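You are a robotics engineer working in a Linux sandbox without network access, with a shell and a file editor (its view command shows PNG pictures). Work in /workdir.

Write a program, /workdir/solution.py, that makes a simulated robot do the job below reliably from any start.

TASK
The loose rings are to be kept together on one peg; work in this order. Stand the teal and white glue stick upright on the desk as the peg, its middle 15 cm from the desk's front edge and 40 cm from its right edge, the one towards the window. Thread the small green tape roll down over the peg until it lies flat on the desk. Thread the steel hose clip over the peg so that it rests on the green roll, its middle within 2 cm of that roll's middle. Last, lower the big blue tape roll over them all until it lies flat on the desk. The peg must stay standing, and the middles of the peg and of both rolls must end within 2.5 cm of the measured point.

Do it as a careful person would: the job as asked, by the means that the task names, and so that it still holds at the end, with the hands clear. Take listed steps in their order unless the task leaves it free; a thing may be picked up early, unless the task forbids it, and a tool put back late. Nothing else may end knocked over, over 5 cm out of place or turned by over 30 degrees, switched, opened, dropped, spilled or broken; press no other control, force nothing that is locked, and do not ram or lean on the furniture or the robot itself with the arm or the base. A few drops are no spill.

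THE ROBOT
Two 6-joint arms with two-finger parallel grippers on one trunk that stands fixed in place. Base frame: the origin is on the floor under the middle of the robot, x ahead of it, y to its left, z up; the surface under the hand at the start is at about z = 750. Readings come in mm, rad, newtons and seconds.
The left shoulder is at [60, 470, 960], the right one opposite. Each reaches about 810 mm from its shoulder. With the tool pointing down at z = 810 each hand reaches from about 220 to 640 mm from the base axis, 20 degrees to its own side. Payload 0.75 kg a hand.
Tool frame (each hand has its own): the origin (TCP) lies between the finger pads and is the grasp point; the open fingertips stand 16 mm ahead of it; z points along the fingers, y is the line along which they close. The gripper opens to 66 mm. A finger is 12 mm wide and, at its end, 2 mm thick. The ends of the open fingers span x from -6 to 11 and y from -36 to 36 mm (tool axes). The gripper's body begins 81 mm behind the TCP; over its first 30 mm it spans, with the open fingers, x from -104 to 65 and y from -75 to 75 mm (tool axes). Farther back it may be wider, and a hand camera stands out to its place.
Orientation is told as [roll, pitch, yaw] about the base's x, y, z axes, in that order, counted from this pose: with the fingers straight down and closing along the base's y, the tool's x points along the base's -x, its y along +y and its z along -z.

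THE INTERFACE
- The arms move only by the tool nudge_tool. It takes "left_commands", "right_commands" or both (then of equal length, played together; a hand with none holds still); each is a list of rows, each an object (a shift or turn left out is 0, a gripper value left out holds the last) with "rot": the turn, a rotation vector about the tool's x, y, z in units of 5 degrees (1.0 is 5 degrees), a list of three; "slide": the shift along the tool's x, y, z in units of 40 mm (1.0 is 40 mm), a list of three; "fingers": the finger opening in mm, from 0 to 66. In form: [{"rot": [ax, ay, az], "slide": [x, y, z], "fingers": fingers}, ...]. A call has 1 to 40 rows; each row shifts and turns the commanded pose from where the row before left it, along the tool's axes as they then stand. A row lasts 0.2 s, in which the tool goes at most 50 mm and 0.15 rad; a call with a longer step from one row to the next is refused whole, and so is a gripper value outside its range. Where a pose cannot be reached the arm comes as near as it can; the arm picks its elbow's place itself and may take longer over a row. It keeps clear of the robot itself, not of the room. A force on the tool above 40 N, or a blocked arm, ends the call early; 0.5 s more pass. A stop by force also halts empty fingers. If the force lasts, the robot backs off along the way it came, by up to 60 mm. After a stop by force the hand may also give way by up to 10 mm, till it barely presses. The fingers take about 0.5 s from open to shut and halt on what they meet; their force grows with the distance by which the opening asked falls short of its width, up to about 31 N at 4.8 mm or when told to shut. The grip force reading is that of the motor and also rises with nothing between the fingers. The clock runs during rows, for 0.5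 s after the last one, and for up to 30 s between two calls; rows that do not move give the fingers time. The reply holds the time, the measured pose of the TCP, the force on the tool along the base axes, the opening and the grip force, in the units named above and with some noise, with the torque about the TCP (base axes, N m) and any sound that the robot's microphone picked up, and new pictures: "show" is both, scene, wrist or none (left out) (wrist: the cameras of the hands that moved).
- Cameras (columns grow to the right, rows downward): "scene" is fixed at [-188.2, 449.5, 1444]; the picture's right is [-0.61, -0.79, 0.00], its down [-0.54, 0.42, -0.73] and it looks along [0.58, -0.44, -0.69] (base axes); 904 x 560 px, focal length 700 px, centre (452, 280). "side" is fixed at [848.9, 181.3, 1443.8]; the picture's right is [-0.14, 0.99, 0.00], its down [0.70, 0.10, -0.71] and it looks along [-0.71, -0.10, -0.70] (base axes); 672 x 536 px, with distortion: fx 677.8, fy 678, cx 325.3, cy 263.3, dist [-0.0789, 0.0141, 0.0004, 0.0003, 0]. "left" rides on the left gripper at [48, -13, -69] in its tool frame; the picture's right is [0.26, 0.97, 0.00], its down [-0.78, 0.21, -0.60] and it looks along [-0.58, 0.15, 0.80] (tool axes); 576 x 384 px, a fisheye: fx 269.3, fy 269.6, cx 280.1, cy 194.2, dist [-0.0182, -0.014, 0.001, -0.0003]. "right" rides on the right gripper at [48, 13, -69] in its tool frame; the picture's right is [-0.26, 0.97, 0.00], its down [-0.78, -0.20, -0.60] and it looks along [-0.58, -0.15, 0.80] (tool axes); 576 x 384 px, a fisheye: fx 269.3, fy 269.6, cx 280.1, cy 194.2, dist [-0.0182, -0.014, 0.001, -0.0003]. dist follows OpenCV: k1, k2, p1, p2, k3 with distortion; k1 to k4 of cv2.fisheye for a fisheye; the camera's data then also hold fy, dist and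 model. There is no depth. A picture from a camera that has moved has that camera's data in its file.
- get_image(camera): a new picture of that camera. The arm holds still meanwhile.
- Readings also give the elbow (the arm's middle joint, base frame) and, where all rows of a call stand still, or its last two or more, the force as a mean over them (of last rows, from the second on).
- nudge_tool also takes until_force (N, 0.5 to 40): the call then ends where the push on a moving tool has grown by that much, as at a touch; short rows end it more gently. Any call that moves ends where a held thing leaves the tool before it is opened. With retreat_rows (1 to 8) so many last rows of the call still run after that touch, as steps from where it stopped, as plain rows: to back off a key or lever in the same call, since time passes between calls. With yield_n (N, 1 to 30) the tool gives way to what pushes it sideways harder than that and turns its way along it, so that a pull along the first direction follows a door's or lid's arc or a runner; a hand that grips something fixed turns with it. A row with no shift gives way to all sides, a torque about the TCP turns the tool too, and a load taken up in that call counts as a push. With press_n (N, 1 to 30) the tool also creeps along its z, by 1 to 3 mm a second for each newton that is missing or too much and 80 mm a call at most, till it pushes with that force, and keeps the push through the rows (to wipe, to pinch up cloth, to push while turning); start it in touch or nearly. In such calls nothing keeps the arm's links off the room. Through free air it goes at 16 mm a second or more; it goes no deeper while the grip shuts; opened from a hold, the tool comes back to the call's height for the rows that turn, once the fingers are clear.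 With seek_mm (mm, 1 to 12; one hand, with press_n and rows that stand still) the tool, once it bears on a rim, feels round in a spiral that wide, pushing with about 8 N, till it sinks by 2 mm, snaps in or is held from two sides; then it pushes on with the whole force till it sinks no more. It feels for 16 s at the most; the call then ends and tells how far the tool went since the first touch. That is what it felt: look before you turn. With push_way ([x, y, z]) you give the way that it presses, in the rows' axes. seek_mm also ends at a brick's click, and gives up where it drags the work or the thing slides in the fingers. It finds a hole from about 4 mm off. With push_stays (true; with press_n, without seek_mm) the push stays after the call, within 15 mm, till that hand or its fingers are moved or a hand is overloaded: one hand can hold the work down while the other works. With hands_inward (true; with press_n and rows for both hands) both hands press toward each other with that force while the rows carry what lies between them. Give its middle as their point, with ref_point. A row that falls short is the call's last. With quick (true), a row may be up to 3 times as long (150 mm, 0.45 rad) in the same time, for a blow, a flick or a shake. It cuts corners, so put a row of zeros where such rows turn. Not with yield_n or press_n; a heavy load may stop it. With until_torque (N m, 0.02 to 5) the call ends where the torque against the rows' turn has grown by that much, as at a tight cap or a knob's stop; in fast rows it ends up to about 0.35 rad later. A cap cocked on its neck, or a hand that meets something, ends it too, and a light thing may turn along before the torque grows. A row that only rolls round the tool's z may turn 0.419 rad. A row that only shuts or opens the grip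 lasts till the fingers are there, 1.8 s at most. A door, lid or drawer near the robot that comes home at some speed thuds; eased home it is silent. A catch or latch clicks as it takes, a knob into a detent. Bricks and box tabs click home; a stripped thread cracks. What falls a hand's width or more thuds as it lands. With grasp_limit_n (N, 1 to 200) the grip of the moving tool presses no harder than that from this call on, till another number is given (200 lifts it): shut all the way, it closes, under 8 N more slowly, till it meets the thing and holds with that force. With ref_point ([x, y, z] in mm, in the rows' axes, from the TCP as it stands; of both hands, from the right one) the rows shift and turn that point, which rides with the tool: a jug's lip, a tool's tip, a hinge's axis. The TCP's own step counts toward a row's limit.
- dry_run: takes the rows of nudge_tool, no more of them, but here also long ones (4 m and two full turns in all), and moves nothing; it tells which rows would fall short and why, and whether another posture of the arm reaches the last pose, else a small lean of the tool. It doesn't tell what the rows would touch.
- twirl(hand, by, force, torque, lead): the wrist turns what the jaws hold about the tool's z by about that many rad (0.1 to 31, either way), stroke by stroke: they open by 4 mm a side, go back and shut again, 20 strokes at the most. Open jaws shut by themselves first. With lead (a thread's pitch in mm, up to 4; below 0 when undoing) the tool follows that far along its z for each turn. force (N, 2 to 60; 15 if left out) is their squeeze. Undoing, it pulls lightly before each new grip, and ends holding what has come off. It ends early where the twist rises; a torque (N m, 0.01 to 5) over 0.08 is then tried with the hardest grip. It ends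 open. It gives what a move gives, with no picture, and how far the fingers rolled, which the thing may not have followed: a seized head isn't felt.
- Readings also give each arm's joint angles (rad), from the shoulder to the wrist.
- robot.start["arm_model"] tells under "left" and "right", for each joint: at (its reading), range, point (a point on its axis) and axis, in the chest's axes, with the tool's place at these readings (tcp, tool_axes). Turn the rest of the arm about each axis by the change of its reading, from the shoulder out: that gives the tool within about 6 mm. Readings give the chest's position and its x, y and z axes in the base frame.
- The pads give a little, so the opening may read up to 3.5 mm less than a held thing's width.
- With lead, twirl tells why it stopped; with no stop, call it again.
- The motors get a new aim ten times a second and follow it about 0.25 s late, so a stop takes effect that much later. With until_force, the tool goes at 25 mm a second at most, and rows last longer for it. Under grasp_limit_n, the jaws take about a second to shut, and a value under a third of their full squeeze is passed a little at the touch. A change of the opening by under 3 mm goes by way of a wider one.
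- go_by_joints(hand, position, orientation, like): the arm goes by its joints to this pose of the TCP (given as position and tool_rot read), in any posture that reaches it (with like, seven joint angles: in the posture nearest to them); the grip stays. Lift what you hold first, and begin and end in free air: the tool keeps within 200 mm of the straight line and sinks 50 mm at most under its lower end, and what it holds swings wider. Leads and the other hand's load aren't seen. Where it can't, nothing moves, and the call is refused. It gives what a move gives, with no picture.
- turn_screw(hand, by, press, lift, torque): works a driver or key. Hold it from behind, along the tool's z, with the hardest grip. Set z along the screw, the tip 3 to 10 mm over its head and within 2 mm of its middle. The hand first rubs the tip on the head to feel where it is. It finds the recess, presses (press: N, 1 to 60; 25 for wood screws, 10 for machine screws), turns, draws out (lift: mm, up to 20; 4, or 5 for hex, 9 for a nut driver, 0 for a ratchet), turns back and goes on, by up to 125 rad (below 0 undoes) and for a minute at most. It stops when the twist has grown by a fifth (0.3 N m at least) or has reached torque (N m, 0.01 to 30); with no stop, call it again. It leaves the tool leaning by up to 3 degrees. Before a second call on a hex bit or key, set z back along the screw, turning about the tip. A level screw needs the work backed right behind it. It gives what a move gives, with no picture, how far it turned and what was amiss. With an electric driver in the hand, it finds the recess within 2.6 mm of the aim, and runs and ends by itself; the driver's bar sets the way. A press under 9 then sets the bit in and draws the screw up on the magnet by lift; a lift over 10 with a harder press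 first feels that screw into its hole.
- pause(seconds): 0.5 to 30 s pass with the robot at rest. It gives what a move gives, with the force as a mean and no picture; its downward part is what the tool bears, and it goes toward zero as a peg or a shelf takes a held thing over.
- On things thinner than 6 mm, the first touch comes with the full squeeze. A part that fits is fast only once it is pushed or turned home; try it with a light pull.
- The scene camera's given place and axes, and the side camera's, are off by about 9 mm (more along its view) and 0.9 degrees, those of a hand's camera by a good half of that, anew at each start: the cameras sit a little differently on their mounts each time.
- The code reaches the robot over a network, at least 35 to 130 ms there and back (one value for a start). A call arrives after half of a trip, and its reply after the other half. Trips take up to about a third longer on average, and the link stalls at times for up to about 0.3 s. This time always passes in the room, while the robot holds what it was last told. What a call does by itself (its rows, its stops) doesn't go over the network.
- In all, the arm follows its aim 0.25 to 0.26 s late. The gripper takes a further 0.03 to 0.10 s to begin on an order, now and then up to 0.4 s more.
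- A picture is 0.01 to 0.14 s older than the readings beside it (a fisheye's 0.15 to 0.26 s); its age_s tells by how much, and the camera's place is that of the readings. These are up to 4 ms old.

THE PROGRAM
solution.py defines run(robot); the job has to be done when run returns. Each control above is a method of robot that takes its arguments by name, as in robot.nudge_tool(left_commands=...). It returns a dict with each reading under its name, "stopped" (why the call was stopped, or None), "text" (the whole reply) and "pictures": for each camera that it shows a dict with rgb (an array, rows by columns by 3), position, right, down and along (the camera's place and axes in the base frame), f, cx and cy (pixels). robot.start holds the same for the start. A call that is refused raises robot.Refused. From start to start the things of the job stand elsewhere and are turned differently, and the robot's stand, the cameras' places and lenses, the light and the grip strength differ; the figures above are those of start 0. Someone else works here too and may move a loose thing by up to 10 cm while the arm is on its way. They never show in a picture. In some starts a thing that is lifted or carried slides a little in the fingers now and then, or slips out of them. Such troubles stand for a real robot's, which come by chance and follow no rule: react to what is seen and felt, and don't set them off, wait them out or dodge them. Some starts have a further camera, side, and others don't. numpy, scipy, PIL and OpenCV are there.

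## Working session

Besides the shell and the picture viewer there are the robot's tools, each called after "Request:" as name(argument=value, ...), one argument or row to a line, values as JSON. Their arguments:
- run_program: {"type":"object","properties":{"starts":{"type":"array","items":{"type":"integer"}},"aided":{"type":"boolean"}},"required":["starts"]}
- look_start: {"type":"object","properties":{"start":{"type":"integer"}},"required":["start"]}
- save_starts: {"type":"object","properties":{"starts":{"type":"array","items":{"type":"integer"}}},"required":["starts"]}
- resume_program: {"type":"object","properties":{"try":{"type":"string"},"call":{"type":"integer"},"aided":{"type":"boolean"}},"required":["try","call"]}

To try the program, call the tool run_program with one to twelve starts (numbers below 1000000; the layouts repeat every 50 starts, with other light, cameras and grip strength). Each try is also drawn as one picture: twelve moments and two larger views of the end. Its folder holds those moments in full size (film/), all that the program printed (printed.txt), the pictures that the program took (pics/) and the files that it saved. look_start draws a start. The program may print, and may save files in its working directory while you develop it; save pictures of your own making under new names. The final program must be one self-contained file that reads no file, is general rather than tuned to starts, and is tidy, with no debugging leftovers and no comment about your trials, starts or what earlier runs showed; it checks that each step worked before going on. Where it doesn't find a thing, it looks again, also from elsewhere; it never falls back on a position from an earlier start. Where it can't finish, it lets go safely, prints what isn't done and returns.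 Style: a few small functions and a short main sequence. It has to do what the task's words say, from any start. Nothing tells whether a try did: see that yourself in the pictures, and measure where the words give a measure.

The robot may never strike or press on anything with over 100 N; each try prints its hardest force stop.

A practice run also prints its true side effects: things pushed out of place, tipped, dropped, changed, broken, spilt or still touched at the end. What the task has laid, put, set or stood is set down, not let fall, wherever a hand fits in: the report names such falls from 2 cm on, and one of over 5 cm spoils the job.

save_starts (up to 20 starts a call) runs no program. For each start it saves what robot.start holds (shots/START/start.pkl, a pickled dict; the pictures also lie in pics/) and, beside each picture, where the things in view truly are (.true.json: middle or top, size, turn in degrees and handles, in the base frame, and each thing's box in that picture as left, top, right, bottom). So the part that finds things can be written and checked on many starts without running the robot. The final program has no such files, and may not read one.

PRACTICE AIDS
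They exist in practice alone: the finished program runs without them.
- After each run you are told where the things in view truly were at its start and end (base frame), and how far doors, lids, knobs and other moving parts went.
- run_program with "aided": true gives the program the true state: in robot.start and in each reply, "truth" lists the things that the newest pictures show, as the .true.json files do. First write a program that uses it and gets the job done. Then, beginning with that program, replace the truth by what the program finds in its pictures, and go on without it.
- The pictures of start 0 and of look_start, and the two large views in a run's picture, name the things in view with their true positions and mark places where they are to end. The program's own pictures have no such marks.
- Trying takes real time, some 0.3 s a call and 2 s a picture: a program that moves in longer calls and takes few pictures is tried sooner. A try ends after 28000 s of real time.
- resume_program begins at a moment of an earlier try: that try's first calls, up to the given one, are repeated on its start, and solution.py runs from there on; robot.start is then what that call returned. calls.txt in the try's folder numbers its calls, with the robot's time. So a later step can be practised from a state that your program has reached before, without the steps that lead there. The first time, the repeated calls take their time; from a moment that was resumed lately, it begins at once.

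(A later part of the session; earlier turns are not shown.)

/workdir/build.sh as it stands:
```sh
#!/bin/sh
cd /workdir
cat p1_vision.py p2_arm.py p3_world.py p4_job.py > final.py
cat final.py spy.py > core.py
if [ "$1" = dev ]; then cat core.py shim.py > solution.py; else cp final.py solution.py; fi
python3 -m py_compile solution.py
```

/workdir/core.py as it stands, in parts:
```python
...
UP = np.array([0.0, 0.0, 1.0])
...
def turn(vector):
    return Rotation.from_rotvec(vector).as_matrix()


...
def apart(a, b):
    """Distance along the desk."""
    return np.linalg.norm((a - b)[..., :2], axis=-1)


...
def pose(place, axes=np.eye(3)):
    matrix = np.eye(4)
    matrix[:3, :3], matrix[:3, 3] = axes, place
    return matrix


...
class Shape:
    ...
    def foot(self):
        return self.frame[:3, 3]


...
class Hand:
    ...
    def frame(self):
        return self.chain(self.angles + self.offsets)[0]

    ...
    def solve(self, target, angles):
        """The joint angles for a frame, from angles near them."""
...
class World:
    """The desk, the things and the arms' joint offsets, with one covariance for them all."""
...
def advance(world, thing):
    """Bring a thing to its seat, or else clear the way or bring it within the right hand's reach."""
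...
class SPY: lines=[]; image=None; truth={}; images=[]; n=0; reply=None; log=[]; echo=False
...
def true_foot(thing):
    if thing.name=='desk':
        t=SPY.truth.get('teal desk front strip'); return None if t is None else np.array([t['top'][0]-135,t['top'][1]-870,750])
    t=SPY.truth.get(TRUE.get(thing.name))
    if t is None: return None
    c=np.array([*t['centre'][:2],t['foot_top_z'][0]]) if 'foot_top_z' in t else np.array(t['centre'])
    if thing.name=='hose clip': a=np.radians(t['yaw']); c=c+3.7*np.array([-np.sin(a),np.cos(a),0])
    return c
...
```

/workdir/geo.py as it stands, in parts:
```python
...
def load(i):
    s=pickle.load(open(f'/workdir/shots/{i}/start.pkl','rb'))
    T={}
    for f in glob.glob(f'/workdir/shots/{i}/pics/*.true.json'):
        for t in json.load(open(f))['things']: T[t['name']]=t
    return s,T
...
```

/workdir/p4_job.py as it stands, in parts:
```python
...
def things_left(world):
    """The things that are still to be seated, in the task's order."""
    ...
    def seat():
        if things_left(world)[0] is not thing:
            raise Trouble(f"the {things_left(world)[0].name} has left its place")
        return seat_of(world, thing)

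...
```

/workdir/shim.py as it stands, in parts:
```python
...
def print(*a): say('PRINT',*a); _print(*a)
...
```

```bash
cd /workdir && cat shim.py spy.py t_plan.py res.py seg.sh ovs.py; ls runs shots | head -100
```

```text
import traceback as _tb
class _Robot:
    def __init__(s,r): s.r=r; s.start=note(r.start); s.Refused=r.Refused; s.n=0; SPY.log.append(('start',{},s.strip(r.start)))
    def strip(s,reply):
        c=dict(reply); c['pictures']={k:{a:b for a,b in v.items() if a!='rgb'} for k,v in reply.get('pictures',{}).items()}; c['call']=s.n; return c
    def __getattr__(s,name):
        def call(**k):
            r=note(getattr(s.r,name)(**k)); s.n+=1; SPY.call=s.n; SPY.log.append((name,k,s.strip(r))); SPY.reply=r
            if r.get('stopped'): say('!!! stopped',r['stopped'])
            extra=[l for l in r['text'].split('\n') if l.split(':')[0] not in r]
            if extra: say('!!! text',extra)
            return r
        return call
def _wrap(owner,name,fmt):
    f=getattr(owner,name) if owner else globals()[name]
    def g(*a,**k):
        if not owner: say('==',name,fmt(a,None),'call',getattr(SPY,'call',0))
        r=f(*a,**k)
        if owner: say('   ',name,fmt(a,r))
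        return r
    setattr(owner,name,g) if owner else globals().__setitem__(name,g)
def _yl(T): return '%s yaw %.0f lean %.0f'%(T[:3,3],np.degrees(np.arctan2(-T[0,1],T[1,1])),np.degrees(np.arcsin(-T[2,0])))
_wrap(Hand,'glide',lambda a,r:'%s %s err %s t=%.0f'%(a[0].side,_yl(a[1]),r,SPY.reply['time_s']))
_wrap(Hand,'fingers',lambda a,r:'%s -> %s'%(a[1],a[0].opening))
_wrap(None,'pick',lambda a,r:'%s %s %s'%(a[1].side,a[2].name,_yl(a[3])))
_wrap(None,'place',lambda a,r:'%s %s %s'%(a[1].side,a[1].load.name,_yl(a[2])))
_print=print
def print(*a): say('PRINT',*a); _print(*a)
_run=run
def run(robot):
    try: _run(_Robot(robot))
    except Exception: say(_tb.format_exc()); _print(_tb.format_exc()[-400:])
    open('out.txt','w').write('\n'.join(SPY.lines)); _pk.dump(SPY.log,open('log.pkl','wb')); _pk.dump(SPY.images,open('overlays.pkl','wb'))
# development helpers: log every fit, draw overlays
import pickle as _pk, time as _time
np.set_printoptions(precision=1,suppress=True,linewidth=200)
TRUE={'glue stick':'glue stick','green tape roll':'insulating tape','hose clip':'hose clip','blue tape roll':'masking tape'}
class SPY: lines=[]; image=None; truth={}; images=[]; n=0; reply=None; log=[]; echo=False
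def say(*a):
    SPY.lines.append(' '.join(str(x) for x in a))
    if SPY.echo: print(SPY.lines[-1])
def true_foot(thing):
    if thing.name=='desk':
        t=SPY.truth.get('teal desk front strip'); return None if t is None else np.array([t['top'][0]-135,t['top'][1]-870,750])
    t=SPY.truth.get(TRUE.get(thing.name))
    if t is None: return None
    c=np.array([*t['centre'][:2],t['foot_top_z'][0]]) if 'foot_top_z' in t else np.array(t['centre'])
    if thing.name=='hose clip': a=np.radians(t['yaw']); c=c+3.7*np.array([-np.sin(a),np.cos(a),0])
    return c
_fit,_best,_view,_look=fit_outline,best_place,Hand.view,World.look
def fit_outline(view,thing,frame,spread,others=()):
    r=_fit(view,thing,frame,spread,others); name=getattr(thing,'name','fingers')
    if r[2]>.1:
        d=difference(r[0],frame); say('    fit %-6s vis %.2f match %.2f'%(name[:6],r[2],r[3]),'shift',d[:3],np.degrees(d[3:]))
        p,ah,m=thing.outline(within(r[0],view.eye)); px,n=view.across(carried(r[0],p),carried(r[0],ah)); off,w=view.edges(px,n,m,thing.thin,2)
        if SPY.image is None: SPY.image=cv2.resize(view.rgb[...,::-1].astype(np.uint8),None,fx=2,fy=2,interpolation=cv2.INTER_CUBIC)
        ok=view.shows(px)
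        for o in others: ok&=~o.hides(carried(r[0],p),view.eye)
        for q,o,ww in zip(px[ok],off[ok],w[ok]): cv2.circle(SPY.image,tuple(((q+.5)*2-.5).round().astype(int).tolist()),1,(0,255,255) if abs(o)<1 and ww>0 else (0,0,255),-1)
    return r
def best_place(view,thing,feet,axes):
    t=_time.process_time(); r=_best(view,thing,feet,axes)
    if r[1]>0: say('    best %-6s %.2f'%(getattr(thing,'name','fingers')[:6],r[1]),None if r[0] is None else r[0][:3,3],len(feet),'%.1fs'%(_time.process_time()-t))
    return r
def view(s):
    v=_view(s)
    if SPY.image is None: SPY.image=cv2.resize(v.rgb[...,::-1].astype(np.uint8),None,fx=2,fy=2,interpolation=cv2.INTER_CUBIC)
    return v
def look(s,hand,*wanted):
    SPY.n+=1; SPY.image=None; say('look',SPY.n,hand.side,hand.frame[:3,3],[w.name[:5] for w in wanted])
    seen=_look(s,hand,*wanted); out=[]
    for t in seen:
        c=true_foot(t); out.append('%s %s'%(t.name[:5],t.foot if c is None else 'err'+str(t.foot-c)))
    say('    seen','; '.join(out),'| offsets',np.degrees(hand.offsets))
    cv2.putText(SPY.image,str(SPY.n),(10,40),0,1.3,(255,255,255),2); SPY.images.append(cv2.imencode('.jpg',SPY.image,[1,90])[1])
    return seen
Hand.view,World.look=view,look
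def note(reply):
    SPY.truth.update({t['name']:t for t in reply.get('truth',[])}); return reply
from core import *
from geo import load
import time
class Rb: pass
def yl(T): return 'yaw %.0f lean %.0f'%(np.degrees(np.arctan2(-T[0,1],T[1,1])),np.degrees(np.arcsin(-T[2,0])))
for i in range(40):
    rb=Rb(); rb.start,T=load(i); SPY.truth=T; W=World(rb)
    try:
        for t in (W.desk,*W.things): t.frame=pose(true_foot(t))
    except Exception: print(i,'no truth'); continue
    W.clip.frame=pose(W.clip.foot,turn(UP*np.radians(T['hose clip']['yaw']-83)))
    out=[];t0=time.time()
    import core
    def pick(w,h,t,tool): h.load=t; out.append('%s:%s %s'%(t.name[:4],h.side[0],yl(tool).replace('yaw ','').replace(' lean ','/')))
    def place(w,h,tool,seat): h.load.frame=pose(seat()); out.append('> %s %s;'%(yl(tool).replace('yaw ','').replace(' lean ','/'),'' if is_seated(w,h.load) else seat()[:2].round())); h.load=None
    core.pick,core.place=pick,place
    try:
        for k in range(10):
            thing=next((t for t in W.things if not is_seated(W,t)),None)
            if thing is None: break
            advance(W,thing)
    except Trouble as e: out.append(str(e))
    print(i,' '.join(out),'%.0fs'%(time.time()-t0))
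"""Compact summary of dev runs."""
import sys,re,pickle,glob,numpy as np
np.set_printoptions(precision=1,suppress=True,linewidth=200)
for run in sorted(sum([glob.glob('runs/%s*'%a) for a in sys.argv[1:]],[]),key=lambda r:(r[5:8],int(r.split('start')[1]))):
    try: L=open(run+'/out.txt').read().split('\n'); log=pickle.load(open(run+'/log.pkl','rb'))
    except Exception as e: print(run,'no log'); continue
    T={}
    for _,_,r in log: T.update({t['name']:t for t in r.get('truth',[])})
    seq=[]; look=0
    for l in L:
        if l.startswith('look'): look=int(l.split()[1])
        if l.startswith('== pick'): w=l.split(); seq.append(w[2][0].upper()+':'+w[3][:2]+'@%d'%(look+1))
        if l.startswith('PRINT') or l.startswith('!!!') or 'Traceback' in l: seq.append('[%d %s]'%(look,l.replace('PRINT the ','')[:60]))
    s=''
    if 'teal desk front strip' in T:
        g=np.array(T['teal desk front strip']['top'][:2])+[15,-470]
        s=' '.join('%s%s'%(n[:4],np.array(T[n]['centre'][:2])-g) for n in ('glue stick','insulating tape','masking tape') if n in T)
    print(run[5:],'t=%.0f'%log[-1][2]['time_s'],s,'\n    ',' '.join(seq))
#!/bin/sh
# seg.sh RUN first last : log lines of looks first..last
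awk -v a=$2 -v b=$3 '/^look /{n=$2} n>=a&&n<=b' runs/$1/out.txt | sed 's/| offsets.*//; s/^ *//; s/  */ /g' | cut -c1-${4:-200}
import sys,pickle,cv2,numpy as np
# ovs.py scale cols RUN:n,n RUN:n ...
sc,cols=float(sys.argv[1]),int(sys.argv[2]); ims=[]
for a in sys.argv[3:]:
    run,ns=a.split(':'); O=pickle.load(open('runs/%s/overlays.pkl'%run,'rb'))
    for n in ns.split(','): ims.append(cv2.resize(cv2.imdecode(O[int(n)-1],1),None,fx=sc,fy=sc,interpolation=cv2.INTER_AREA))
while len(ims)%cols: ims.append(ims[0]*0)
cv2.imwrite('tmp/a.png',np.vstack([np.hstack(ims[i:i+cols]) for i in range(0,len(ims),cols)]))
runs:
003_start0
004_start0
004_start11
004_start2
004_start22
005_start0
006_start0
007_start11
007_start2
008_start11
009_start1
009_start19
009_start25
009_start32
009_start6
009_start8
010_start6
011_start1
012_start0
012_start2
012_start3
012_start4
013_start2
014_start10
014_start11
014_start12
014_start13
014_start14
014_start5
014_start6
014_start7
014_start8
014_start9

shots:
0
1
10
11
12
13
14
15
16
17
18
19
2
20
21
22
23
24
25
26
27
28
29
3
30
31
32
33
34
35
36
37
38
39
4
5
6
7
8
9
```

```bash
cd /workdir && cat geo.py && ./build.sh dev && cat > t_plan.py <<'EOF'
import sys
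from core import *
import core
from geo import load
import time
from multiprocessing import Pool
class Rb: pass
def yl(T): return '%.0f/%.0f'%(np.degrees(np.arctan2(-T[0,1],T[1,1])),np.degrees(np.arcsin(-T[2,0])))
def world(i):
    rb=Rb(); rb.start,T=load(i); SPY.truth=T; W=World(rb)
    for t in (W.desk,*W.things): t.frame=pose(true_foot(t)); t.known=True
    W.clip.frame=pose(W.clip.foot,turn(UP*np.radians(T['hose clip']['yaw']-83)))
    return W
def simulate(W):
    out=[];t0=time.time()
    def pick(w,h,t,tool): h.load=t; t.placed=False; h.grip=np.linalg.solve(tool,t.frame); out.append('%s:%s %s'%(t.name[:4],h.side[0],yl(tool)))
    def place(w,h,tool,seat):
        f=seat(); h.load.frame=tool@h.grip
        assert np.linalg.norm(h.load.foot-f[:3,3])<1e-3 and h.load.frame[:3,2]@f[:3,2]>.999
        out.append('> %s %s;'%(yl(tool),'' if apart(f[:3,3],w.goal)<3 else (f[:2,3]-w.desk.foot[:2]).round())); h.load=None
    core.pick,core.place=pick,place
    try:
        for k in range(12):
            if not things_left(W): break
            advance(W,*things_left(W))
        else: out.append('LOOP')
    except (Trouble,Hopeless) as e: out.append('FAIL '+str(e))
    return ' '.join(out)+' %.0fs'%(time.time()-t0)
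def one(i):
    try: W=world(i)
    except Exception: return '%d no truth'%i
    return '%d %s'%(i,simulate(W))
if __name__=='__main__':
    with Pool(4) as p:
        for r in p.imap(one,range(40)): print(r,flush=True)
EOF
nproc; OMP_NUM_THREADS=1 python3 t_plan.py
```

```text
import numpy as np, pickle, json, glob, cv2
from scipy.spatial.transform import Rotation as Rot
R0=np.diag([-1.,1,-1])
def toolR(rpy): return Rot.from_euler('xyz',rpy).as_matrix()@R0
def load(i):
    s=pickle.load(open(f'/workdir/shots/{i}/start.pkl','rb'))
    T={}
    for f in glob.glob(f'/workdir/shots/{i}/pics/*.true.json'):
        for t in json.load(open(f))['things']: T[t['name']]=t
    return s,T
class Kin:
    def __init__(s,start,name):
        m=start['arm_model'][name]; s.use=[0,1,3,4,5,6]
        s.at=np.array(m['at'])[s.use]; s.pt=np.array(m['point'])[s.use]+start['chest position']; s.ax=np.array(m['axis'])[s.use]
        s.tcp=np.array(m['tcp'])+start['chest position']; s.R=np.array(m['tool_axes']).T
    def fk(s,q):
        p,R=s.tcp,s.R
        for j in range(5,-1,-1):
            Q=Rot.from_rotvec(s.ax[j]*(q[j]-s.at[j])).as_matrix(); p=s.pt[j]+Q@(p-s.pt[j]); R=Q@R
        return p,R
    def ik(s,p,R,q0):
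        from scipy.optimize import least_squares
        def f(q):
            a,B=s.fk(q); return np.r_[a-p,200*Rot.from_matrix(B@R.T).as_rotvec()]
        return least_squares(f,q0).x
2
0 glue:l -20/15 > -60/15 [ 92. 475.]; glue:r 60/15 > 50/15 ; gree:r 20/20 > 30/20 ; hose:r 49/5 > 50/5 ; blue:l 40/20 > -40/20 [ 76. 505.]; blue:r 50/25 > 20/25 ; 6s
1 glue:r 50/15 > 50/15 ; gree:r 50/10 > 40/10 ; hose:r 6/5 > 40/5 ; blue:r 80/30 > -10/30 ; 3s
2 glue:l -10/15 > -60/15 [ 78. 475.]; glue:r 60/15 > 50/15 ; gree:r 40/20 > 70/20 ; hose:r 103/5 > 50/5 ; blue:l 10/20 > -40/20 [ 76. 505.]; blue:r 50/25 > 20/25 ; 7s
3 glue:r 40/25 > 30/25 ; gree:l -20/10 > -60/10 [ 80. 520.]; gree:r 60/20 > 30/20 ; hose:r 9/5 > 50/5 ; blue:l 40/20 > -40/20 [ 76. 505.]; blue:r 50/25 > 100/25 ; 7s
4 glue:r 20/35 > 10/35 ; gree:r 60/30 > 10/30 ; hose:r 30/15 > 50/15 ; blue:l 50/20 > -30/20 [ 76. 490.]; blue:r 70/25 > 40/25 ; 5s
5 glue:l -30/15 > -60/15 [ 78. 445.]; glue:r 60/15 > 50/15 ; gree:r 60/30 > 10/30 ; hose:r -8/15 > 50/15 ; blue:l 40/20 > -30/20 [ 76. 490.]; blue:r 50/30 > 20/30 ; 6s
6 glue:r 20/25 > 50/25 ; gree:r 50/30 > -0/30 ; hose:r 59/5 > 40/5 ; blue:l 30/20 > -40/20 [ 76. 505.]; blue:r 60/25 > 80/25 ; 4s
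7 glue:r 20/35 > -0/35 ; gree:l -40/10 > -50/10 [ 66. 505.]; gree:r 60/20 > 40/20 ; hose:r 43/15 > 50/15 ; blue:l 30/20 > -40/20 [ 76. 505.]; blue:r 60/25 > 30/25 ; 6s
8 glue:r 30/15 > 50/15 ; gree:r 70/30 > -20/30 ; hose:r 16/5 > 40/5 ; blue:l 20/20 > -50/20 [106. 535.]; blue:r 40/25 > -0/25 ; 4s
9 glue:r 10/15 > 50/15 ; gree:r 10/20 > 10/20 ; hose:r 34/5 > 40/5 ; blue:l 20/20 > -50/20 [106. 535.]; blue:r 40/25 > -0/25 ; 5s
10 glue:r 50/25 > 30/25 ; gree:r 70/20 > 30/20 ; hose:r -56/25 > 10/25 ; blue:l -0/20 > -40/20 [ 76. 505.]; blue:r 50/25 > 20/25 ; 4s
11 glue:r 40/25 > 30/25 ; gree:r 70/20 > 30/20 ; hose:r -0/5 > 50/5 ; blue:l 30/20 > -40/20 [ 76. 505.]; blue:r 50/25 > 20/25 ; 4s
12 glue:r 40/25 > 30/25 ; gree:r 60/20 > 30/20 ; hose:r 14/5 > 50/5 ; blue:l 40/20 > -40/20 [ 76. 505.]; blue:r 50/25 > 20/25 ; 4s
13 glue:l -0/15 > -60/15 [ 92. 475.]; glue:r 60/15 > 50/15 ; gree:r 40/30 > -10/30 ; hose:r 32/5 > 50/5 ; blue:r 90/30 > 10/30 ; 3s
14 glue:r 30/25 > 80/25 ; gree:r 80/10 > 40/10 ; hose:r 53/15 > 40/15 ; blue:l 10/20 > -50/20 [106. 535.]; blue:r 40/25 > -0/25 ; 4s
15 glue:r 10/25 > 30/25 ; gree:r 70/30 > -10/30 ; hose:r 44/5 > 50/5 ; blue:l 20/20 > -40/20 [ 76. 505.]; blue:r 50/25 > 10/25 ; 5s
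16 glue:l -10/25 > -50/25 [152. 520.]; glue:r 50/25 > 20/25 ; gree:r 10/20 > 20/20 ; hose:r 24/5 > 40/5 ; blue:r 80/30 > -0/30 ; 3s
17 glue:r 50/25 > 30/25 ; gree:r 70/10 > 50/10 ; hose:r 38/5 > 50/5 ; blue:l -0/20 > -40/20 [ 76. 505.]; blue:r 50/25 > 10/25 ; 4s
18 glue:r 10/35 > 100/35 ; gree:r 70/30 > -10/30 ; hose:r -6/5 > 50/5 ; blue:l 10/20 > -40/20 [ 76. 505.]; blue:r 50/25 > 10/25 ; 5s
19 glue:l -40/15 > -50/15 [ 62. 475.]; glue:r 60/25 > 50/25 ; gree:r 40/20 > 50/20 ; hose:r 37/15 > 50/15 ; blue:l 10/20 > -30/20 [ 76. 490.]; blue:r 60/30 > 30/30 ; 6s
20 glue:r 50/35 > 100/35 ; gree:r 70/20 > 30/20 ; hose:r 42/5 > 50/5 ; blue:l 40/20 > -40/20 [ 76. 505.]; blue:r 50/25 > 100/25 ; 4s
21 glue:r 20/15 > 50/15 ; gree:r 90/10 > 30/10 ; hose:r 36/5 > 40/5 ; blue:r 50/30 > -20/30 ; 2s
22 glue:r 40/25 > 30/25 ; gree:r 70/30 > -10/30 ; hose:r 63/5 > 50/5 ; blue:l -90/20 > -80/20 [ 76. 505.]; blue:r 50/25 > 20/25 ; 5s
23 glue:r 50/35 > -10/35 ; gree:r 50/10 > 40/10 ; hose:r -27/5 > 40/5 ; blue:l -90/20 > -50/20 [ 91. 520.]; blue:r 40/25 > -0/25 ; 5s
24 glue:l -0/15 > -50/15 [ 92. 475.]; glue:r 60/15 > 50/15 ; gree:r 60/30 > -0/30 ; hose:r 22/15 > 50/15 ; blue:l 40/20 > -40/20 [ 76. 505.]; blue:r 60/25 > 10/25 ; 6s
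25 glue:l -30/15 > -60/15 [ 78. 430.]; glue:r 60/25 > 50/25 ; gree:r 50/30 > 20/30 ; hose:r 100/15 > 50/15 ; blue:l 30/20 > -30/20 [ 76. 490.]; blue:r 80/25 > 80/25 ; 6s
26 glue:r 60/25 > 30/25 ; gree:l -70/10 > -60/10 [ 80. 520.]; gree:r 60/20 > 30/20 ; hose:r -12/5 > 50/5 ; blue:l 10/20 > -40/20 [ 76. 505.]; blue:r 50/25 > 10/25 ; 6s
27 glue:l -0/15 > -60/15 [ 78. 355.]; glue:r 60/15 > 50/15 ; gree:r 30/20 > 50/20 ; hose:r -33/15 > 50/15 ; blue:l 10/20 > -30/20 [ 76. 490.]; blue:r 50/30 > 20/30 ; 5s
28 glue:r 60/35 > 10/35 ; gree:r 70/30 > 10/30 ; hose:r 15/15 > 50/15 ; blue:l 40/20 > -30/20 [ 76. 490.]; blue:r 70/25 > 70/25 ; 4s
29 glue:l -30/15 > -60/15 [ 78. 445.]; glue:r 60/15 > 50/15 ; gree:l -50/10 > -60/10 [ 66. 490.]; gree:r 60/20 > 50/20 ; hose:r 72/15 > 50/15 ; blue:l 50/20 > -30/20 [ 76. 490.]; blue:r 70/25 > 90/25 ; 7s
30 glue:l -30/15 > -60/15 [ 62. 430.]; glue:r 60/25 > 50/25 ; gree:l -50/10 > -60/10 [ 50. 460.]; gree:r 50/20 > 50/20 ; hose:r 56/15 > 50/15 ; blue:l -90/20 > -70/20 [ 76. 490.]; blue:r 80/25 > 60/25 ; 6s
31 glue:r 30/25 > 80/25 ; gree:r 40/30 > -20/30 ; hose:r 33/5 > 40/5 ; blue:r 90/30 > -10/30 ; 2s
32 glue:l -10/35 > -90/35 [122. 475.]; glue:r 50/25 > 50/25 ; gree:r 30/20 > 40/20 ; hose:r -36/25 > 20/25 ; blue:l -0/20 > -40/20 [ 76. 505.]; blue:r 10/25 > 50/25 ; 6s
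33 glue:l -0/15 > -60/15 [ 92. 565.]; glue:r 60/15 > 50/15 ; gree:r -10/20 > 10/20 ; hose:r -6/5 > 40/5 ; blue:l 10/20 > -50/20 [106. 535.]; blue:r 40/25 > -0/25 ; 6s
34 glue:r 10/25 > 30/25 ; gree:r 40/10 > 50/10 ; hose:r 46/5 > 50/5 ; blue:l 10/20 > -40/20 [ 76. 505.]; blue:r 50/25 > 20/25 ; 4s
35 glue:r 10/25 > 30/25 ; gree:r 70/30 > -10/30 ; hose:r 79/5 > 50/5 ; blue:l 40/20 > -40/20 [ 76. 505.]; blue:r 50/25 > 100/25 ; 5s
36 glue:r 60/25 > 80/25 ; gree:r 30/10 > 40/10 ; hose:r 33/5 > 40/5 ; blue:l 20/20 > -50/20 [106. 535.]; blue:r 40/25 > 10/25 ; 5s
37 glue:l -0/15 > -60/15 [ 78. 490.]; glue:r 60/25 > 50/25 ; gree:r 30/20 > 50/20 ; hose:r 12/15 > 50/15 ; blue:l 40/20 > -30/20 [ 76. 490.]; blue:r 70/25 > 30/25 ; 6s
38 glue:l -0/25 > -50/25 [168. 475.]; glue:r 50/15 > 50/15 ; gree:r 70/20 > 30/20 ; hose:r 2/5 > 50/5 ; blue:l 10/20 > -40/20 [ 76. 505.]; blue:r 50/25 > 20/25 ; 6s
39 glue:l -10/15 > -60/15 [ 62. 400.]; glue:r 60/15 > 50/15 ; gree:r 50/20 > 50/20 ; hose:r 13/15 > 50/15 ; blue:l 10/15 > -50/15 [ 76. 490.]; blue:r 70/25 > 40/25 ; 4s
```

Request:
run_program(
  starts=[7],
  aided=true,
)

```text
start 7: the program ran to its end; ended at 394 s after 266 calls; force stops 0; side effects: none; picture: runs/015_start7/film.png
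truly, at the start (base frame, mm): glue stick middle [537.0, -4.0, 798.0], turned -101.0 degrees; teal desk front strip top [435.0, 400.0, 750.0], turned -90.0 degrees; insulating tape middle [349.0, 171.0, 759.0], turned 149.0 degrees; hose clip middle [466.0, -220.0, 756.0], turned -24.0 degrees; masking tape middle [427.0, 312.0, 762.0], turned 80.0 degrees; speed dial middle [596.0, 246.0, 802.0], turned to 90.0 degrees (shut 0.0, open 180.0); mode dial middle [596.0, 181.0, 802.0], turned to 0.0 degrees (shut 0.0, open 60.0); rear belt selector middle [596.0, 312.0, 802.0], turned to 0.0 degrees (shut -45.0, open 45.0); blue-spot cap middle [611.0, 83.0, 821.0], turned -90.0 degrees; emergency stop button middle [658.0, 179.0, 819.0], slid to 0.0 (shut 0.0, open 6.0); front belt selector middle [596.0, 378.0, 802.0], turned to 0.0 degrees (shut -45.0, open 45.0); blue-topped cylinder middle [611.0, 83.0, 789.0], turned -90.0 degrees; reset button middle [659.0, 230.0, 794.0], slid to -0.0 (shut 0.0, open 3.0); jog button middle [659.0, 265.0, 794.0], slid to -0.0 (shut 0.0, open 3.0); green-spot cap middle [611.0, 11.0, 821.0], turned -40.0 degrees; yellow-spot cap middle [679.0, 83.0, 821.0], turned 10.0 degrees
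truly, at the end (base frame, mm): glue stick middle [453.0, -62.0, 798.0], turned -111.0 degrees; teal desk front strip top [435.0, 400.0, 750.0], turned -90.0 degrees; insulating tape middle [454.0, -61.0, 759.0], turned 129.0 degrees; hose clip middle [451.0, -63.0, 775.0], turned -24.0 degrees; masking tape middle [456.0, -61.0, 762.0], turned 75.0 degrees; front belt selector middle [596.0, 378.0, 802.0], turned to 0.0 degrees (shut -45.0, open 45.0); rear belt selector middle [596.0, 312.0, 802.0], turned to 0.0 degrees (shut -45.0, open 45.0); speed dial middle [596.0, 246.0, 802.0], turned to 90.0 degrees (shut 0.0, open 180.0); mode dial middle [596.0, 181.0, 802.0], turned to 0.0 degrees (shut 0.0, open 60.0); power switch middle [659.0, 390.0, 796.0], turned to 11.0 degrees (shut -11.0, open 11.0); speed table note middle [619.0, 479.0, 751.0]; jog button middle [659.0, 265.0, 794.0], slid to -0.0 (shut 0.0, open 3.0); reject bin middle [645.0, -235.0, 775.0], turned -90.0 degrees; reset button middle [659.0, 230.0, 794.0], slid to -0.0 (shut 0.0, open 3.0); emergency stop button middle [658.0, 179.0, 819.0], slid to 0.0 (shut 0.0, open 6.0)
truly, parts that move: speed dial turns from 0 (shut) to 180 (open) degrees: 90 at the start, 90 to 90 on the way, 90 at the end; mode dial turns from 0 (shut) to 60 (open) degrees: 0 at the start, 0 to 0 on the way, 0 at the end; rear belt selector turns from -45 (shut) to 45 (open) degrees: 0 at the start, 0 to 0 on the way, 0 at the end; emergency stop button slides from 0 (shut) to 6 (open) mm: 0 at the start, 0 to 0 on the way, 0 at the end; front belt selector turns from -45 (shut) to 45 (open) degrees: 0 at the start, 0 to 0 on the way, 0 at the end; reset button slides from 0 (shut) to 3 (open) mm: -0 at the start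, -0 to -0 on the way, -0 at the end; jog button slides from 0 (shut) to 3 (open) mm: -0 at the start, -0 to -0 on the way, -0 at the end; power switch turns from -11 (shut) to 11 (open) degrees: 11 at the start, 11 to 11 on the way, 11 at the end
The peg stands with all three rings on it.
```

```bash
cd /workdir && python3 res.py 015 && ./seg.sh 015_start7 1 22 170
```

```text
015_start7 t=394 glue[3. 8.] insu[4. 9.] mask[6. 9.] 
     R:gl@6 L:gr@21 R:gr@38 R:ho@55 L:bl@71 R:bl@88 [104 PRINT The peg stands with all three rings on it.]
look 1 right [ 349.3 -328.3 919.5] ['desk']
best finger 0.85 [ 0.6 3. -6.5] 8788 0.5s
fit finger vis 1.00 match 1.00 shift [-0.3 0.5 1. ] [ 0. 0.2 -0.1]
best desk 0.69 [ 298. -469.6 750. ] 2992 0.2s
fit desk vis 0.38 match 1.00 shift [-6.5 8.8 -1.7] [ 0.7 0.4 -3.3]
seen desk err[-0.1 3.3 -0. ] 
glide right [ 340. -400. 920.] yaw -50 lean 0 err [0.1 0.7 1.1] t=10
look 2 right [ 340.1 -399.3 921.1] []
fit desk vis 0.32 match 1.00 shift [ 0.8 -0.5 -0. ] [ 0.4 -0.1 -0. ]
seen desk err[0.1 0.1 0. ] 
glide right [ 411.5 -170.4 900. ] yaw 80 lean 0 err [-1.2 0.5 -5.2] t=17
look 3 right [ 410.3 -169.9 894.8] ['blue ', 'green', 'glue ', 'hose ']
fit desk vis 0.19 match 1.00 shift [-0. 0.1 0.1] [-0.1 -0. -0.1]
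best blue t 0.07 [ 578.7 -323.8 750. ] 24886 0.1s
best green 0.18 [ 462.7 -217.8 750. ] 24886 0.8s
best glue s 0.77 [538.7 -5.8 750. ] 23914 0.1s
fit glue s vis 1.00 match 0.92 shift [-1.8 -2. 2.5] [-0.3 -0.5 0. ]
best hose c 0.54 [ 464.1 -218. 750. ] 24394 0.6s
fit hose c vis 1.00 match 1.00 shift [ 1.4 0.2 -2.3] [ 0.1 0.2 -0.1]
seen desk err[-0.9 1.4 0. ]; glue err[-0.9 -2.7 0. ]; hose err[-1.6 -1.8 -0. ] 
glide right [410.5 -89. 900. ] yaw -0 lean 0 err [ 0.2 -2.1 -3. ] t=24
look 4 right [410.7 -91.1 897. ] ['blue ', 'green']
fit desk vis 0.28 match 1.00 shift [ 0.7 -0.2 0. ] [ 0. -0. 0.1]
fit glue s vis 0.38 match 0.93 shift [-0.4 1.3 -0.6] [-0.1 0. 0.1]
fit hose c vis 0.46 match 0.96 shift [-0.6 0.8 -0.4] [-0.1 -0. -0.1]
best blue t 0.17 [ 576.3 -223.3 750. ] 24502 0.1s
best green 0.10 [ 524.3 -231.3 750. ] 28483 0.5s
seen desk err[0.1 0.9 0. ]; glue err[ 0. -1.5 0. ]; hose err[-0.8 -1.3 -0.1] 
glide right [ 300. -380. 980.] yaw 20 lean 0 err [-0.3 1.3 4. ] t=30
glide left [371.5 110.7 900. ] yaw -20 lean 0 err [ 0.7 7.4 -7. ] t=34
look 5 left [372.2 118.1 893. ] ['blue ', 'green']
best finger 0.85 [-5. 6.8 0.1] 8788 0.4s
fit finger vis 1.00 match 0.99 shift [-0.3 0.1 -0.9] [-0.1 -0. 0.2]
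fit desk vis 0.41 match 1.00 shift [11.4 -1.1 1.7] [-0.2 -0.5 0.7]
fit glue s vis 0.70 match 0.94 shift [-1.4 4.3 0.4] [ 1. -0.6 -0.1]
best blue t 0.75 [428. 311.8 750. ] 27969 0.1s
fit blue t vis 1.00 match 1.00 shift [-0.8 -0.1 0.3] [ 0.5 -0.4 -0.1]
best green 0.79 [348.5 170.4 750. ] 25348 0.6s
fit green vis 1.00 match 0.97 shift [-0.6 -0.6 0.3] [ 0. -0.1 -0. ]
seen desk err[0.1 1.3 0. ]; glue err[-1.7 -0.8 0. ]; blue err[-1. -0.7 -0. ]; green err[-1.1 -1. 0. ] 
== pick right glue stick [532.9 -5.2 832.5] yaw 10 lean 35 call 12
glide left [370.7 116.1 900. ] yaw -20 lean -2 err [-0.3 -1.1 0.1] t=37
glide left [300. 380. 980.] yaw -20 lean 0 err [-0.7 -2.7 4.1] t=41
glide right [494.8 -11.9 900. ] yaw 10 lean 35 err [-1.8 -0.2 -8.8] t=46
look 6 right [493.1 -12.1 891.2] ['glue ']
fit glue s vis 1.00 match 0.88 shift [-0.5 -2.6 -0.4] [-0.4 -0. 0. ]
seen glue err[-2.9 -1.9 0.1] 
glide right [492.1 -10.5 900. ] yaw 10 lean 35 err [-0.7 0.4 -4.1] t=48
glide right [531.7 -6.2 900. ] yaw 10 lean 35 err [ 1.4 -1.8 2.9] t=49
look 7 right [533.1 -8. 902.9] ['glue ']
fit glue s vis 0.45 match 0.85 shift [-1.3 1.2 2.1] [ 0.1 -0.2 -0. ]
seen glue err[-3.2 -2. 0.1] 
glide right [531.3 -6.4 902.5] yaw 10 lean 35 err [-1.3 0.4 -0.6] t=51
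look 8 right [530.1 -6. 902. ] ['glue ']
fit glue s vis 0.61 match 0.87 shift [ 0.3 0. -0.5] [ 0.2 -0.1 -0. ]
seen glue err[-3.2 -2.1 0.1] 
glide right [531.3 -6.4 872.5] yaw 10 lean 35 err [ 0.7 -0. -0.6] t=54
look 9 right [532. -6.5 871.9] ['glue ']
fit glue s vis 0.82 match 0.84 shift [ 0.6 -1. -1.4] [-0.1 -0.1 -0. ]
seen glue err[-3.2 -2.1 0.1] 
glide right [531.3 -6.4 854.5] yaw 10 lean 35 err [-0.9 -0.1 0.4] t=56
look 10 right [530.4 -6.6 854.9] ['glue ']
fit glue s vis 0.92 match 0.81 shift [-0.2 0.5 0.4] [-0.1 -0.3 0.1]
seen glue err[-3.5 -2.3 0.1] 
glide right [531. -6.6 832.5] yaw 10 lean 35 err [ 1.4 -0.3 2.1] t=58
glide right [531. -6.6 832.5] yaw 10 lean 35 err [-0.1 0.1 -2.4] t=59
look 11 right [530.9 -6.5 830.1] ['glue ']
fit glue s vis 1.00 match 0.80 shift [-0.4 0.2 0.4] [-0.1 -0.4 0.1]
seen glue err[-3.8 -2.5 0.1] 
fingers 0 -> 23.0
look 12 right [530.2 -8.2 827.6] []
best glue s 0.73 [533.8 -7.9 748.1] 841 0.1s
fit glue s vis 0.76 match 0.96 shift [1.4 0.2 1.5] [ 0.1 0.1 -0. ]
fit glue s vis 0.77 match 0.95 shift [-0.1 -0.1 0.3] [ 0.1 0.1 -0. ]
seen 
glide right [530.2 -8.3 900. ] yaw 10 lean 35 err [-0.1 1. -2.4] t=65
== place right glue stick [447.6 -68.6 832.5] yaw -0 lean 35 call 31
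glide right [447.6 -68.6 900. ] yaw -0 lean 35 err [-0.6 0.2 5.5] t=67
look 13 right [447. -68.4 905.5] []
best glue s 0.72 [452.2 -67.9 826.3] 841 0.0s
fit glue s vis 0.77 match 0.98 shift [-0. -0. -0.1] [0. 0.1 0. ]
fit glue s vis 0.77 match 0.97 shift [-0.6 -0. 0.7] [0. 0.1 0. ]
fit hose c vis 1.00 match 1.00 shift [-0.6 0.5 -0.5] [-0.3 0. 0. ]
seen hose err[-4.2 -1.1 -0.1] 
glide right [444.1 -68.1 888.5] yaw -0 lean 35 err [-0.1 -0.9 0.1] t=69
look 14 right [444. -69.1 888.6] []
best glue s 0.73 [448.3 -69.5 809.3] 841 0.0s
fit glue s vis 0.77 match 0.93 shift [-0.1 -0.1 0. ] [-0.1 0. 0. ]
fit glue s vis 0.76 match 0.95 shift [-0.6 -0.1 0.9] [-0.1 -0. 0. ]
fit hose c vis 1.00 match 0.98 shift [-0.5 -0. -0.3] [-0.4 0. 0.1]
seen hose err[-4.4 -1. -0.1] 
glide right [444. -68. 866.5] yaw 0 lean 35 err [0.7 1.4 3. ] t=72
glide right [444. -68. 866.5] yaw 0 lean 35 err [0.6 0.8 0.1] t=73
look 15 right [444.6 -67.2 866.6] []
best glue s 0.73 [448.8 -68.3 785.5] 841 0.0s
fit glue s vis 0.76 match 0.91 shift [-0.4 0.1 1.2] [-0. -1. 0.]
fit glue s vis 0.76 match 0.95 shift [-1. 0.1 2. ] [-0. -1. 0.]
fit hose c vis 1.00 match 0.96 shift [-0.4 -0.3 -0.3] [-0.5 0.1 0.1]
seen hose err[-4.4 -0.9 -0.1] 
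glide right [445.8 -68.1 851.3] yaw -0 lean 34 err [ 1. -0.1 1. ] t=75
look 16 right [446.8 -68.2 852.3] []
best glue s 0.72 [451.3 -67.7 772.8] 841 0.0s
fit glue s vis 0.76 match 0.88 shift [-0.1 -0. 0.1] [ 0. -0.1 -0. ]
fit glue s vis 0.77 match 0.93 shift [-1.4 -0.1 -0.2] [0.1 0.9 0. ]
fit hose c vis 1.00 match 0.96 shift [0.6 0.5 0.2] [-0.4 0.1 0.1]
seen hose err[-4.4 -0.7 -0.1] 
glide right [445.9 -67.9 837.3] yaw -0 lean 34 err [-0.3 -2.2 -0.3] t=77
glide right [445.9 -67.9 837.3] yaw -0 lean 34 err [0.7 1.2 0.6] t=78
glide right [445.9 -67.9 837.3] yaw -0 lean 34 err [-1.5 0.8 -1.8] t=79
glide right [445.9 -67.9 837.3] yaw -0 lean 34 err [-0. -1.8 -1.6] t=80
look 17 right [445.9 -69.8 835.7] []
best glue s 0.72 [449.1 -70.2 758.1] 841 0.0s
fit glue s vis 0.76 match 0.82 shift [-0. -0. 0.] [ 0. -0. -0.]
fit glue s vis 0.76 match 0.81 shift [-1.1 -0. 0.3] [ 0. -0.2 0. ]
fit hose c vis 1.00 match 0.94 shift [-0.2 -0.2 0.3] [-0.5 0.1 0.1]
seen hose err[-4.4 -0.6 -0.1] 
glide right [446. -67.8 824.7] yaw -0 lean 34 err [0.3 1.6 6.2] t=82
glide right [446. -67.8 824.7] yaw -0 lean 34 err [2.2 2.3 5.5] t=83
glide right [446. -67.8 824.7] yaw -0 lean 34 err [1.5 1.7 5.2] t=84
look 18 right [447.5 -66. 829.9] []
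best glue s 0.71 [451.6 -64.8 752.9] 841 0.0s
fit glue s vis 0.74 match 0.88 shift [0.8 0.1 0. ] [ 0.1 -0.7 -0. ]
fit glue s vis 0.74 match 0.91 shift [-0.5 0.1 0.3] [ 0.1 -0.7 -0. ]
fit hose c vis 1.00 match 1.00 shift [ 0.3 -0.2 0.3] [-0.5 0.1 0.1]
seen hose err[-4.3 -0.4 -0.1] 
fingers 55 -> 55.5
look 19 right [444.5 -70.1 816.7] []
fit glue s vis 1.00 match 0.77 shift [0.7 0.4 1.8] [ 0.4 0.4 -0.2]
fit hose c vis 1.00 match 0.90 shift [ 0. -0.3 -0.5] [-0.3 0.1 -0. ]
seen glue err[-1.4 -2.4 0. ]; hose err[-4.6 -0. -0.1] 
glide right [443.8 -70. 900. ] yaw -0 lean 33 err [ 0. -1. -2.] t=90
glide right [408.9 -68.6 900. ] yaw -0 lean 35 err [-0.2 0.4 2.1] t=91
look 20 right [408.7 -68.2 902.1] ['glue ']
fit glue s vis 1.00 match 0.85 shift [-1.5 1.6 0.9] [ 0.1 -0. 0.1]
fit hose c vis 1.00 match 0.94 shift [-0.3 -0.1 0. ] [-0.2 0. -0. ]
seen glue err[-1.6 -2.4 0. ]; hose err[-4.6 -0.4 -0.1] 
== pick left green tape roll [348. 167.6 773.5] yaw -40 lean 10 call 54
glide right [ 300. -380. 980.] yaw 20 lean 0 err [-0.5 1.3 2.2] t=97
glide left [331.1 181.7 900. ] yaw -40 lean 10 err [ 0.2 3.6 -7.1] t=100
look 21 left [331.3 185.3 892.9] ['green']
fit desk vis 0.28 match 1.00 shift [-1.6 0.8 -1.9] [ 0.1 -0. -0. ]
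fit green vis 1.00 match 0.98 shift [-0.4 -0.3 1.2] [-0. -0.1 -0. ]
fit blue t vis 1.00 match 1.00 shift [ 0.2 -0.2 -0.2] [ 0.1 -0. 0. ]
seen desk err[-3.3 2.7 0. ]; green err[-3.3 -2.3 0. ]; blue err[-2.8 -2.3 -0. ] 
glide left [331.4 184.1 900. ] yaw -40 lean 9 err [ 0.3 -0.4 2. ] t=102
glide left [347.4 167.3 900. ] yaw -40 lean 10 err [-1. -0.2 -2.7] t=103
look 22 left [346.4 167.1 897.3] ['green']
fit desk vis 0.30 match 0.97 shift [ 1.5 -0.2 0.6] [-0. -0. 0.2]
fit green vis 1.00 match 0.84 shift [-0.3 0.5 -0.2] [ 0. -0.1 0. ]
fit blue t vis 1.00 match 0.99 shift [ 0. 0.3 -0.7] [0.1 0. 0. ]
seen desk err[-3.3 2.7 0. ]; green err[-3.4 -2.2 0. ]; blue err[-2.9 -2.3 -0. ] 
glide left [347.3 167.4 843.6] yaw -40 lean 10 err [2. 0.2 2. ] t=106
```

View /workdir/runs/015_start7/film.png

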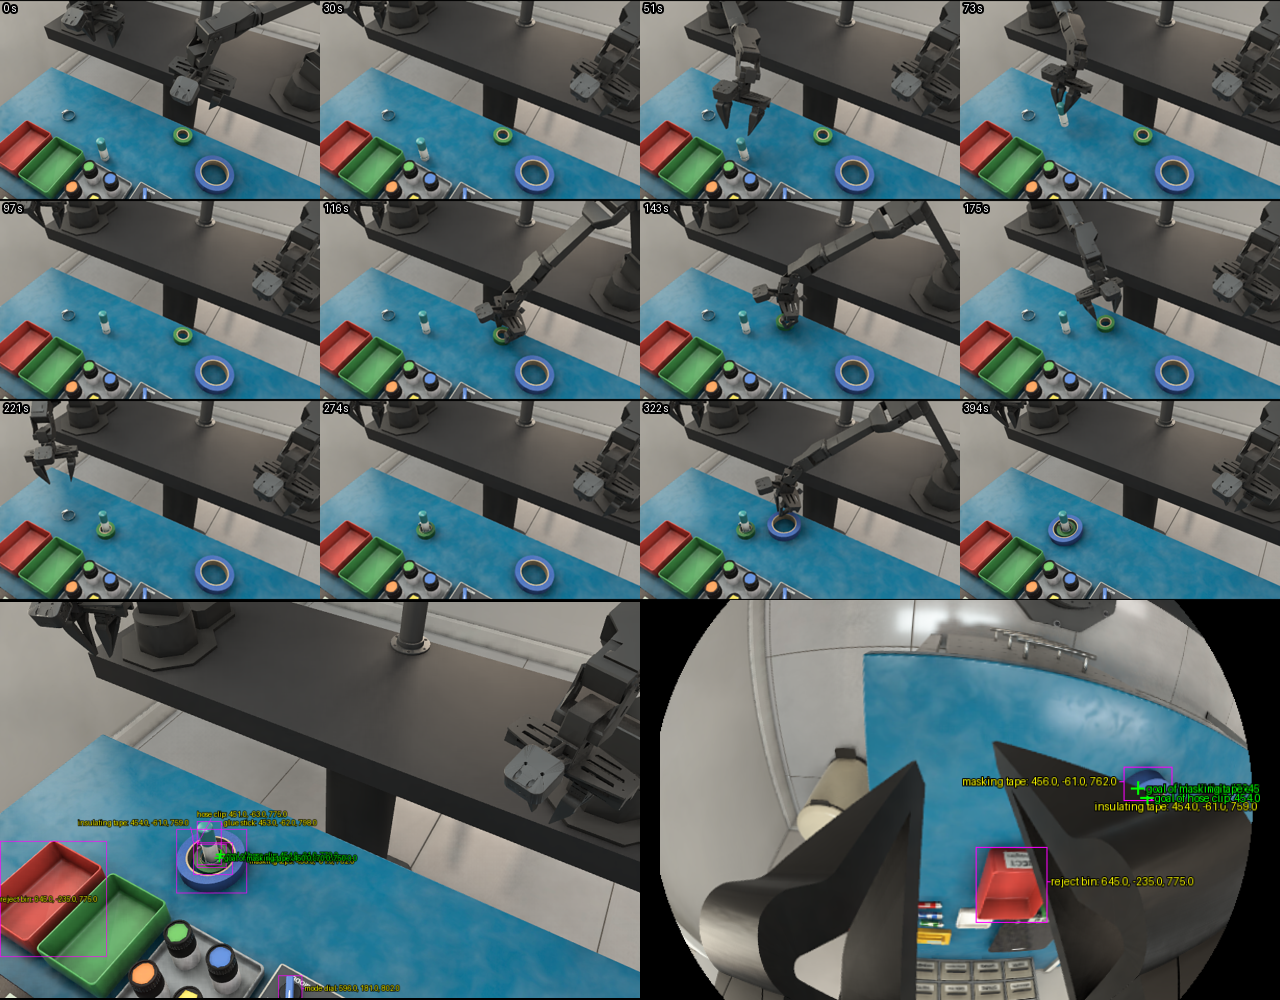

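```bash
cd /workdir && cat > trk.py <<'EOF'
"""Moves of the true things while not held."""
import sys,pickle,numpy as np
np.set_printoptions(precision=1,suppress=True,linewidth=200)
for run in sys.argv[1:]:
    log=pickle.load(open('runs/%s/log.pkl'%run,'rb')); last={}; look=0
    for name,k,r in log:
        look+='show' in k
        for t in r.get('truth',[]):
            if t['name']=='teal desk front strip' and 'g' not in last: last['g']=np.array(t['top'][:2])+[15,-470]; print('goal',last['g'])
            if t['name'] in ('glue stick',):
                c=np.array(t['centre'])
                if t['name'] not in last or np.abs(c-last[t['name']]).max()>1.1: print(look,t['name'],c); last[t['name']]=c
EOF
python3 trk.py 015_start7; ./seg.sh 015_start7 46 54 170 | grep -v "^best\|^fit"
```

```text
0 glue stick [537.  -4. 798.]
goal [450. -70.]
12 glue stick [537.  -4. 868.]
12 glue stick [454. -66. 876.]
13 glue stick [451. -66. 859.]
14 glue stick [451. -63. 839.]
14 glue stick [451. -65. 836.]
15 glue stick [452. -66. 820.]
16 glue stick [451. -67. 805.]
16 glue stick [452. -63. 806.]
16 glue stick [450. -64. 804.]
16 glue stick [451. -67. 804.]
17 glue stick [451. -63. 799.]
17 glue stick [453. -62. 798.]
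look 46 right [450.5 -62.4 881.6] []
seen desk err[-1.1 3. 0. ]; glue err[-2.3 -1.4 0.1] 
glide right [450.8 -63.1 861.2] yaw 50 lean 20 err [0.7 0.2 1.1] t=193
look 47 right [451.5 -62.9 862.3] []
seen glue err[-2.3 -1.4 0.1] 
glide right [450.7 -63.1 833.1] yaw 50 lean 20 err [ 0.9 -0.1 0.4] t=196
look 48 right [451.6 -63.3 833.5] []
seen glue err[-2.4 -1.5 0.1] 
glide right [450.4 -63.3 811.3] yaw 50 lean 21 err [-0.3 1.8 0.4] t=198
glide right [450.4 -63.3 811.3] yaw 50 lean 21 err [-0.8 -1.2 -2.3] t=199
glide right [450.4 -63.3 811.3] yaw 50 lean 21 err [-0.1 -0.5 -0.4] t=200
look 49 right [450.3 -63.8 810.9] []
seen glue err[-2.7 -1.6 0.1] 
glide right [450.1 -63.4 797.3] yaw 50 lean 21 err [-0.3 0.7 3.2] t=202
glide right [450.1 -63.4 797.3] yaw 50 lean 21 err [ 0.5 0.9 -0.5] t=204
look 50 right [450.7 -62.5 796.8] []
seen glue err[-2.8 -1.8 0.1] 
glide right [450. -63.6 783.3] yaw 50 lean 21 err [ 1.4 -1.1 0.5] t=206
glide right [450. -63.6 783.3] yaw 50 lean 21 err [-1.3 0.4 -0.7] t=207
glide right [450. -63.6 783.3] yaw 50 lean 21 err [-0.3 -0.1 -0.5] t=208
look 51 right [449.7 -63.6 782.8] []
seen glue err[-2.7 -1.7 0.1] 
glide right [450.2 -63.5 770.9] yaw 50 lean 21 err [ 1.4 -0.5 2.7] t=210
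look 52 right [451.6 -64. 773.6] []
seen glue err[-2.6 -1.6 0.1] 
fingers 66 -> 65.9
look 53 right [450.6 -63.7 772.9] []
seen glue err[-2.3 -1.5 0.2]; green err[-3.4 -2.8 0. ] 
glide right [450.8 -63.8 900. ] yaw 50 lean 21 err [ 1.1 -0.2 0.8] t=216
glide right [422.8 -96.6 900. ] yaw 50 lean 20 err [0.2 0.8 0.7] t=217
look 54 right [423. -95.7 900.7] ['green']
seen desk err[-1.6 2.8 0. ]; glue err[-2.5 -1.3 0.2]; green err[-3.2 -2.4 0. ]; hose err[-4. -0. -0.1] 
== pick right hose clip [ 464.5 -215.7 770.6] yaw 40 lean 15 call 144
glide right [ 439. -236.5 900. ] yaw 40 lean 15 err [-1.8 1.4 1.2] t=221
fingers 62 -> 62.2
```

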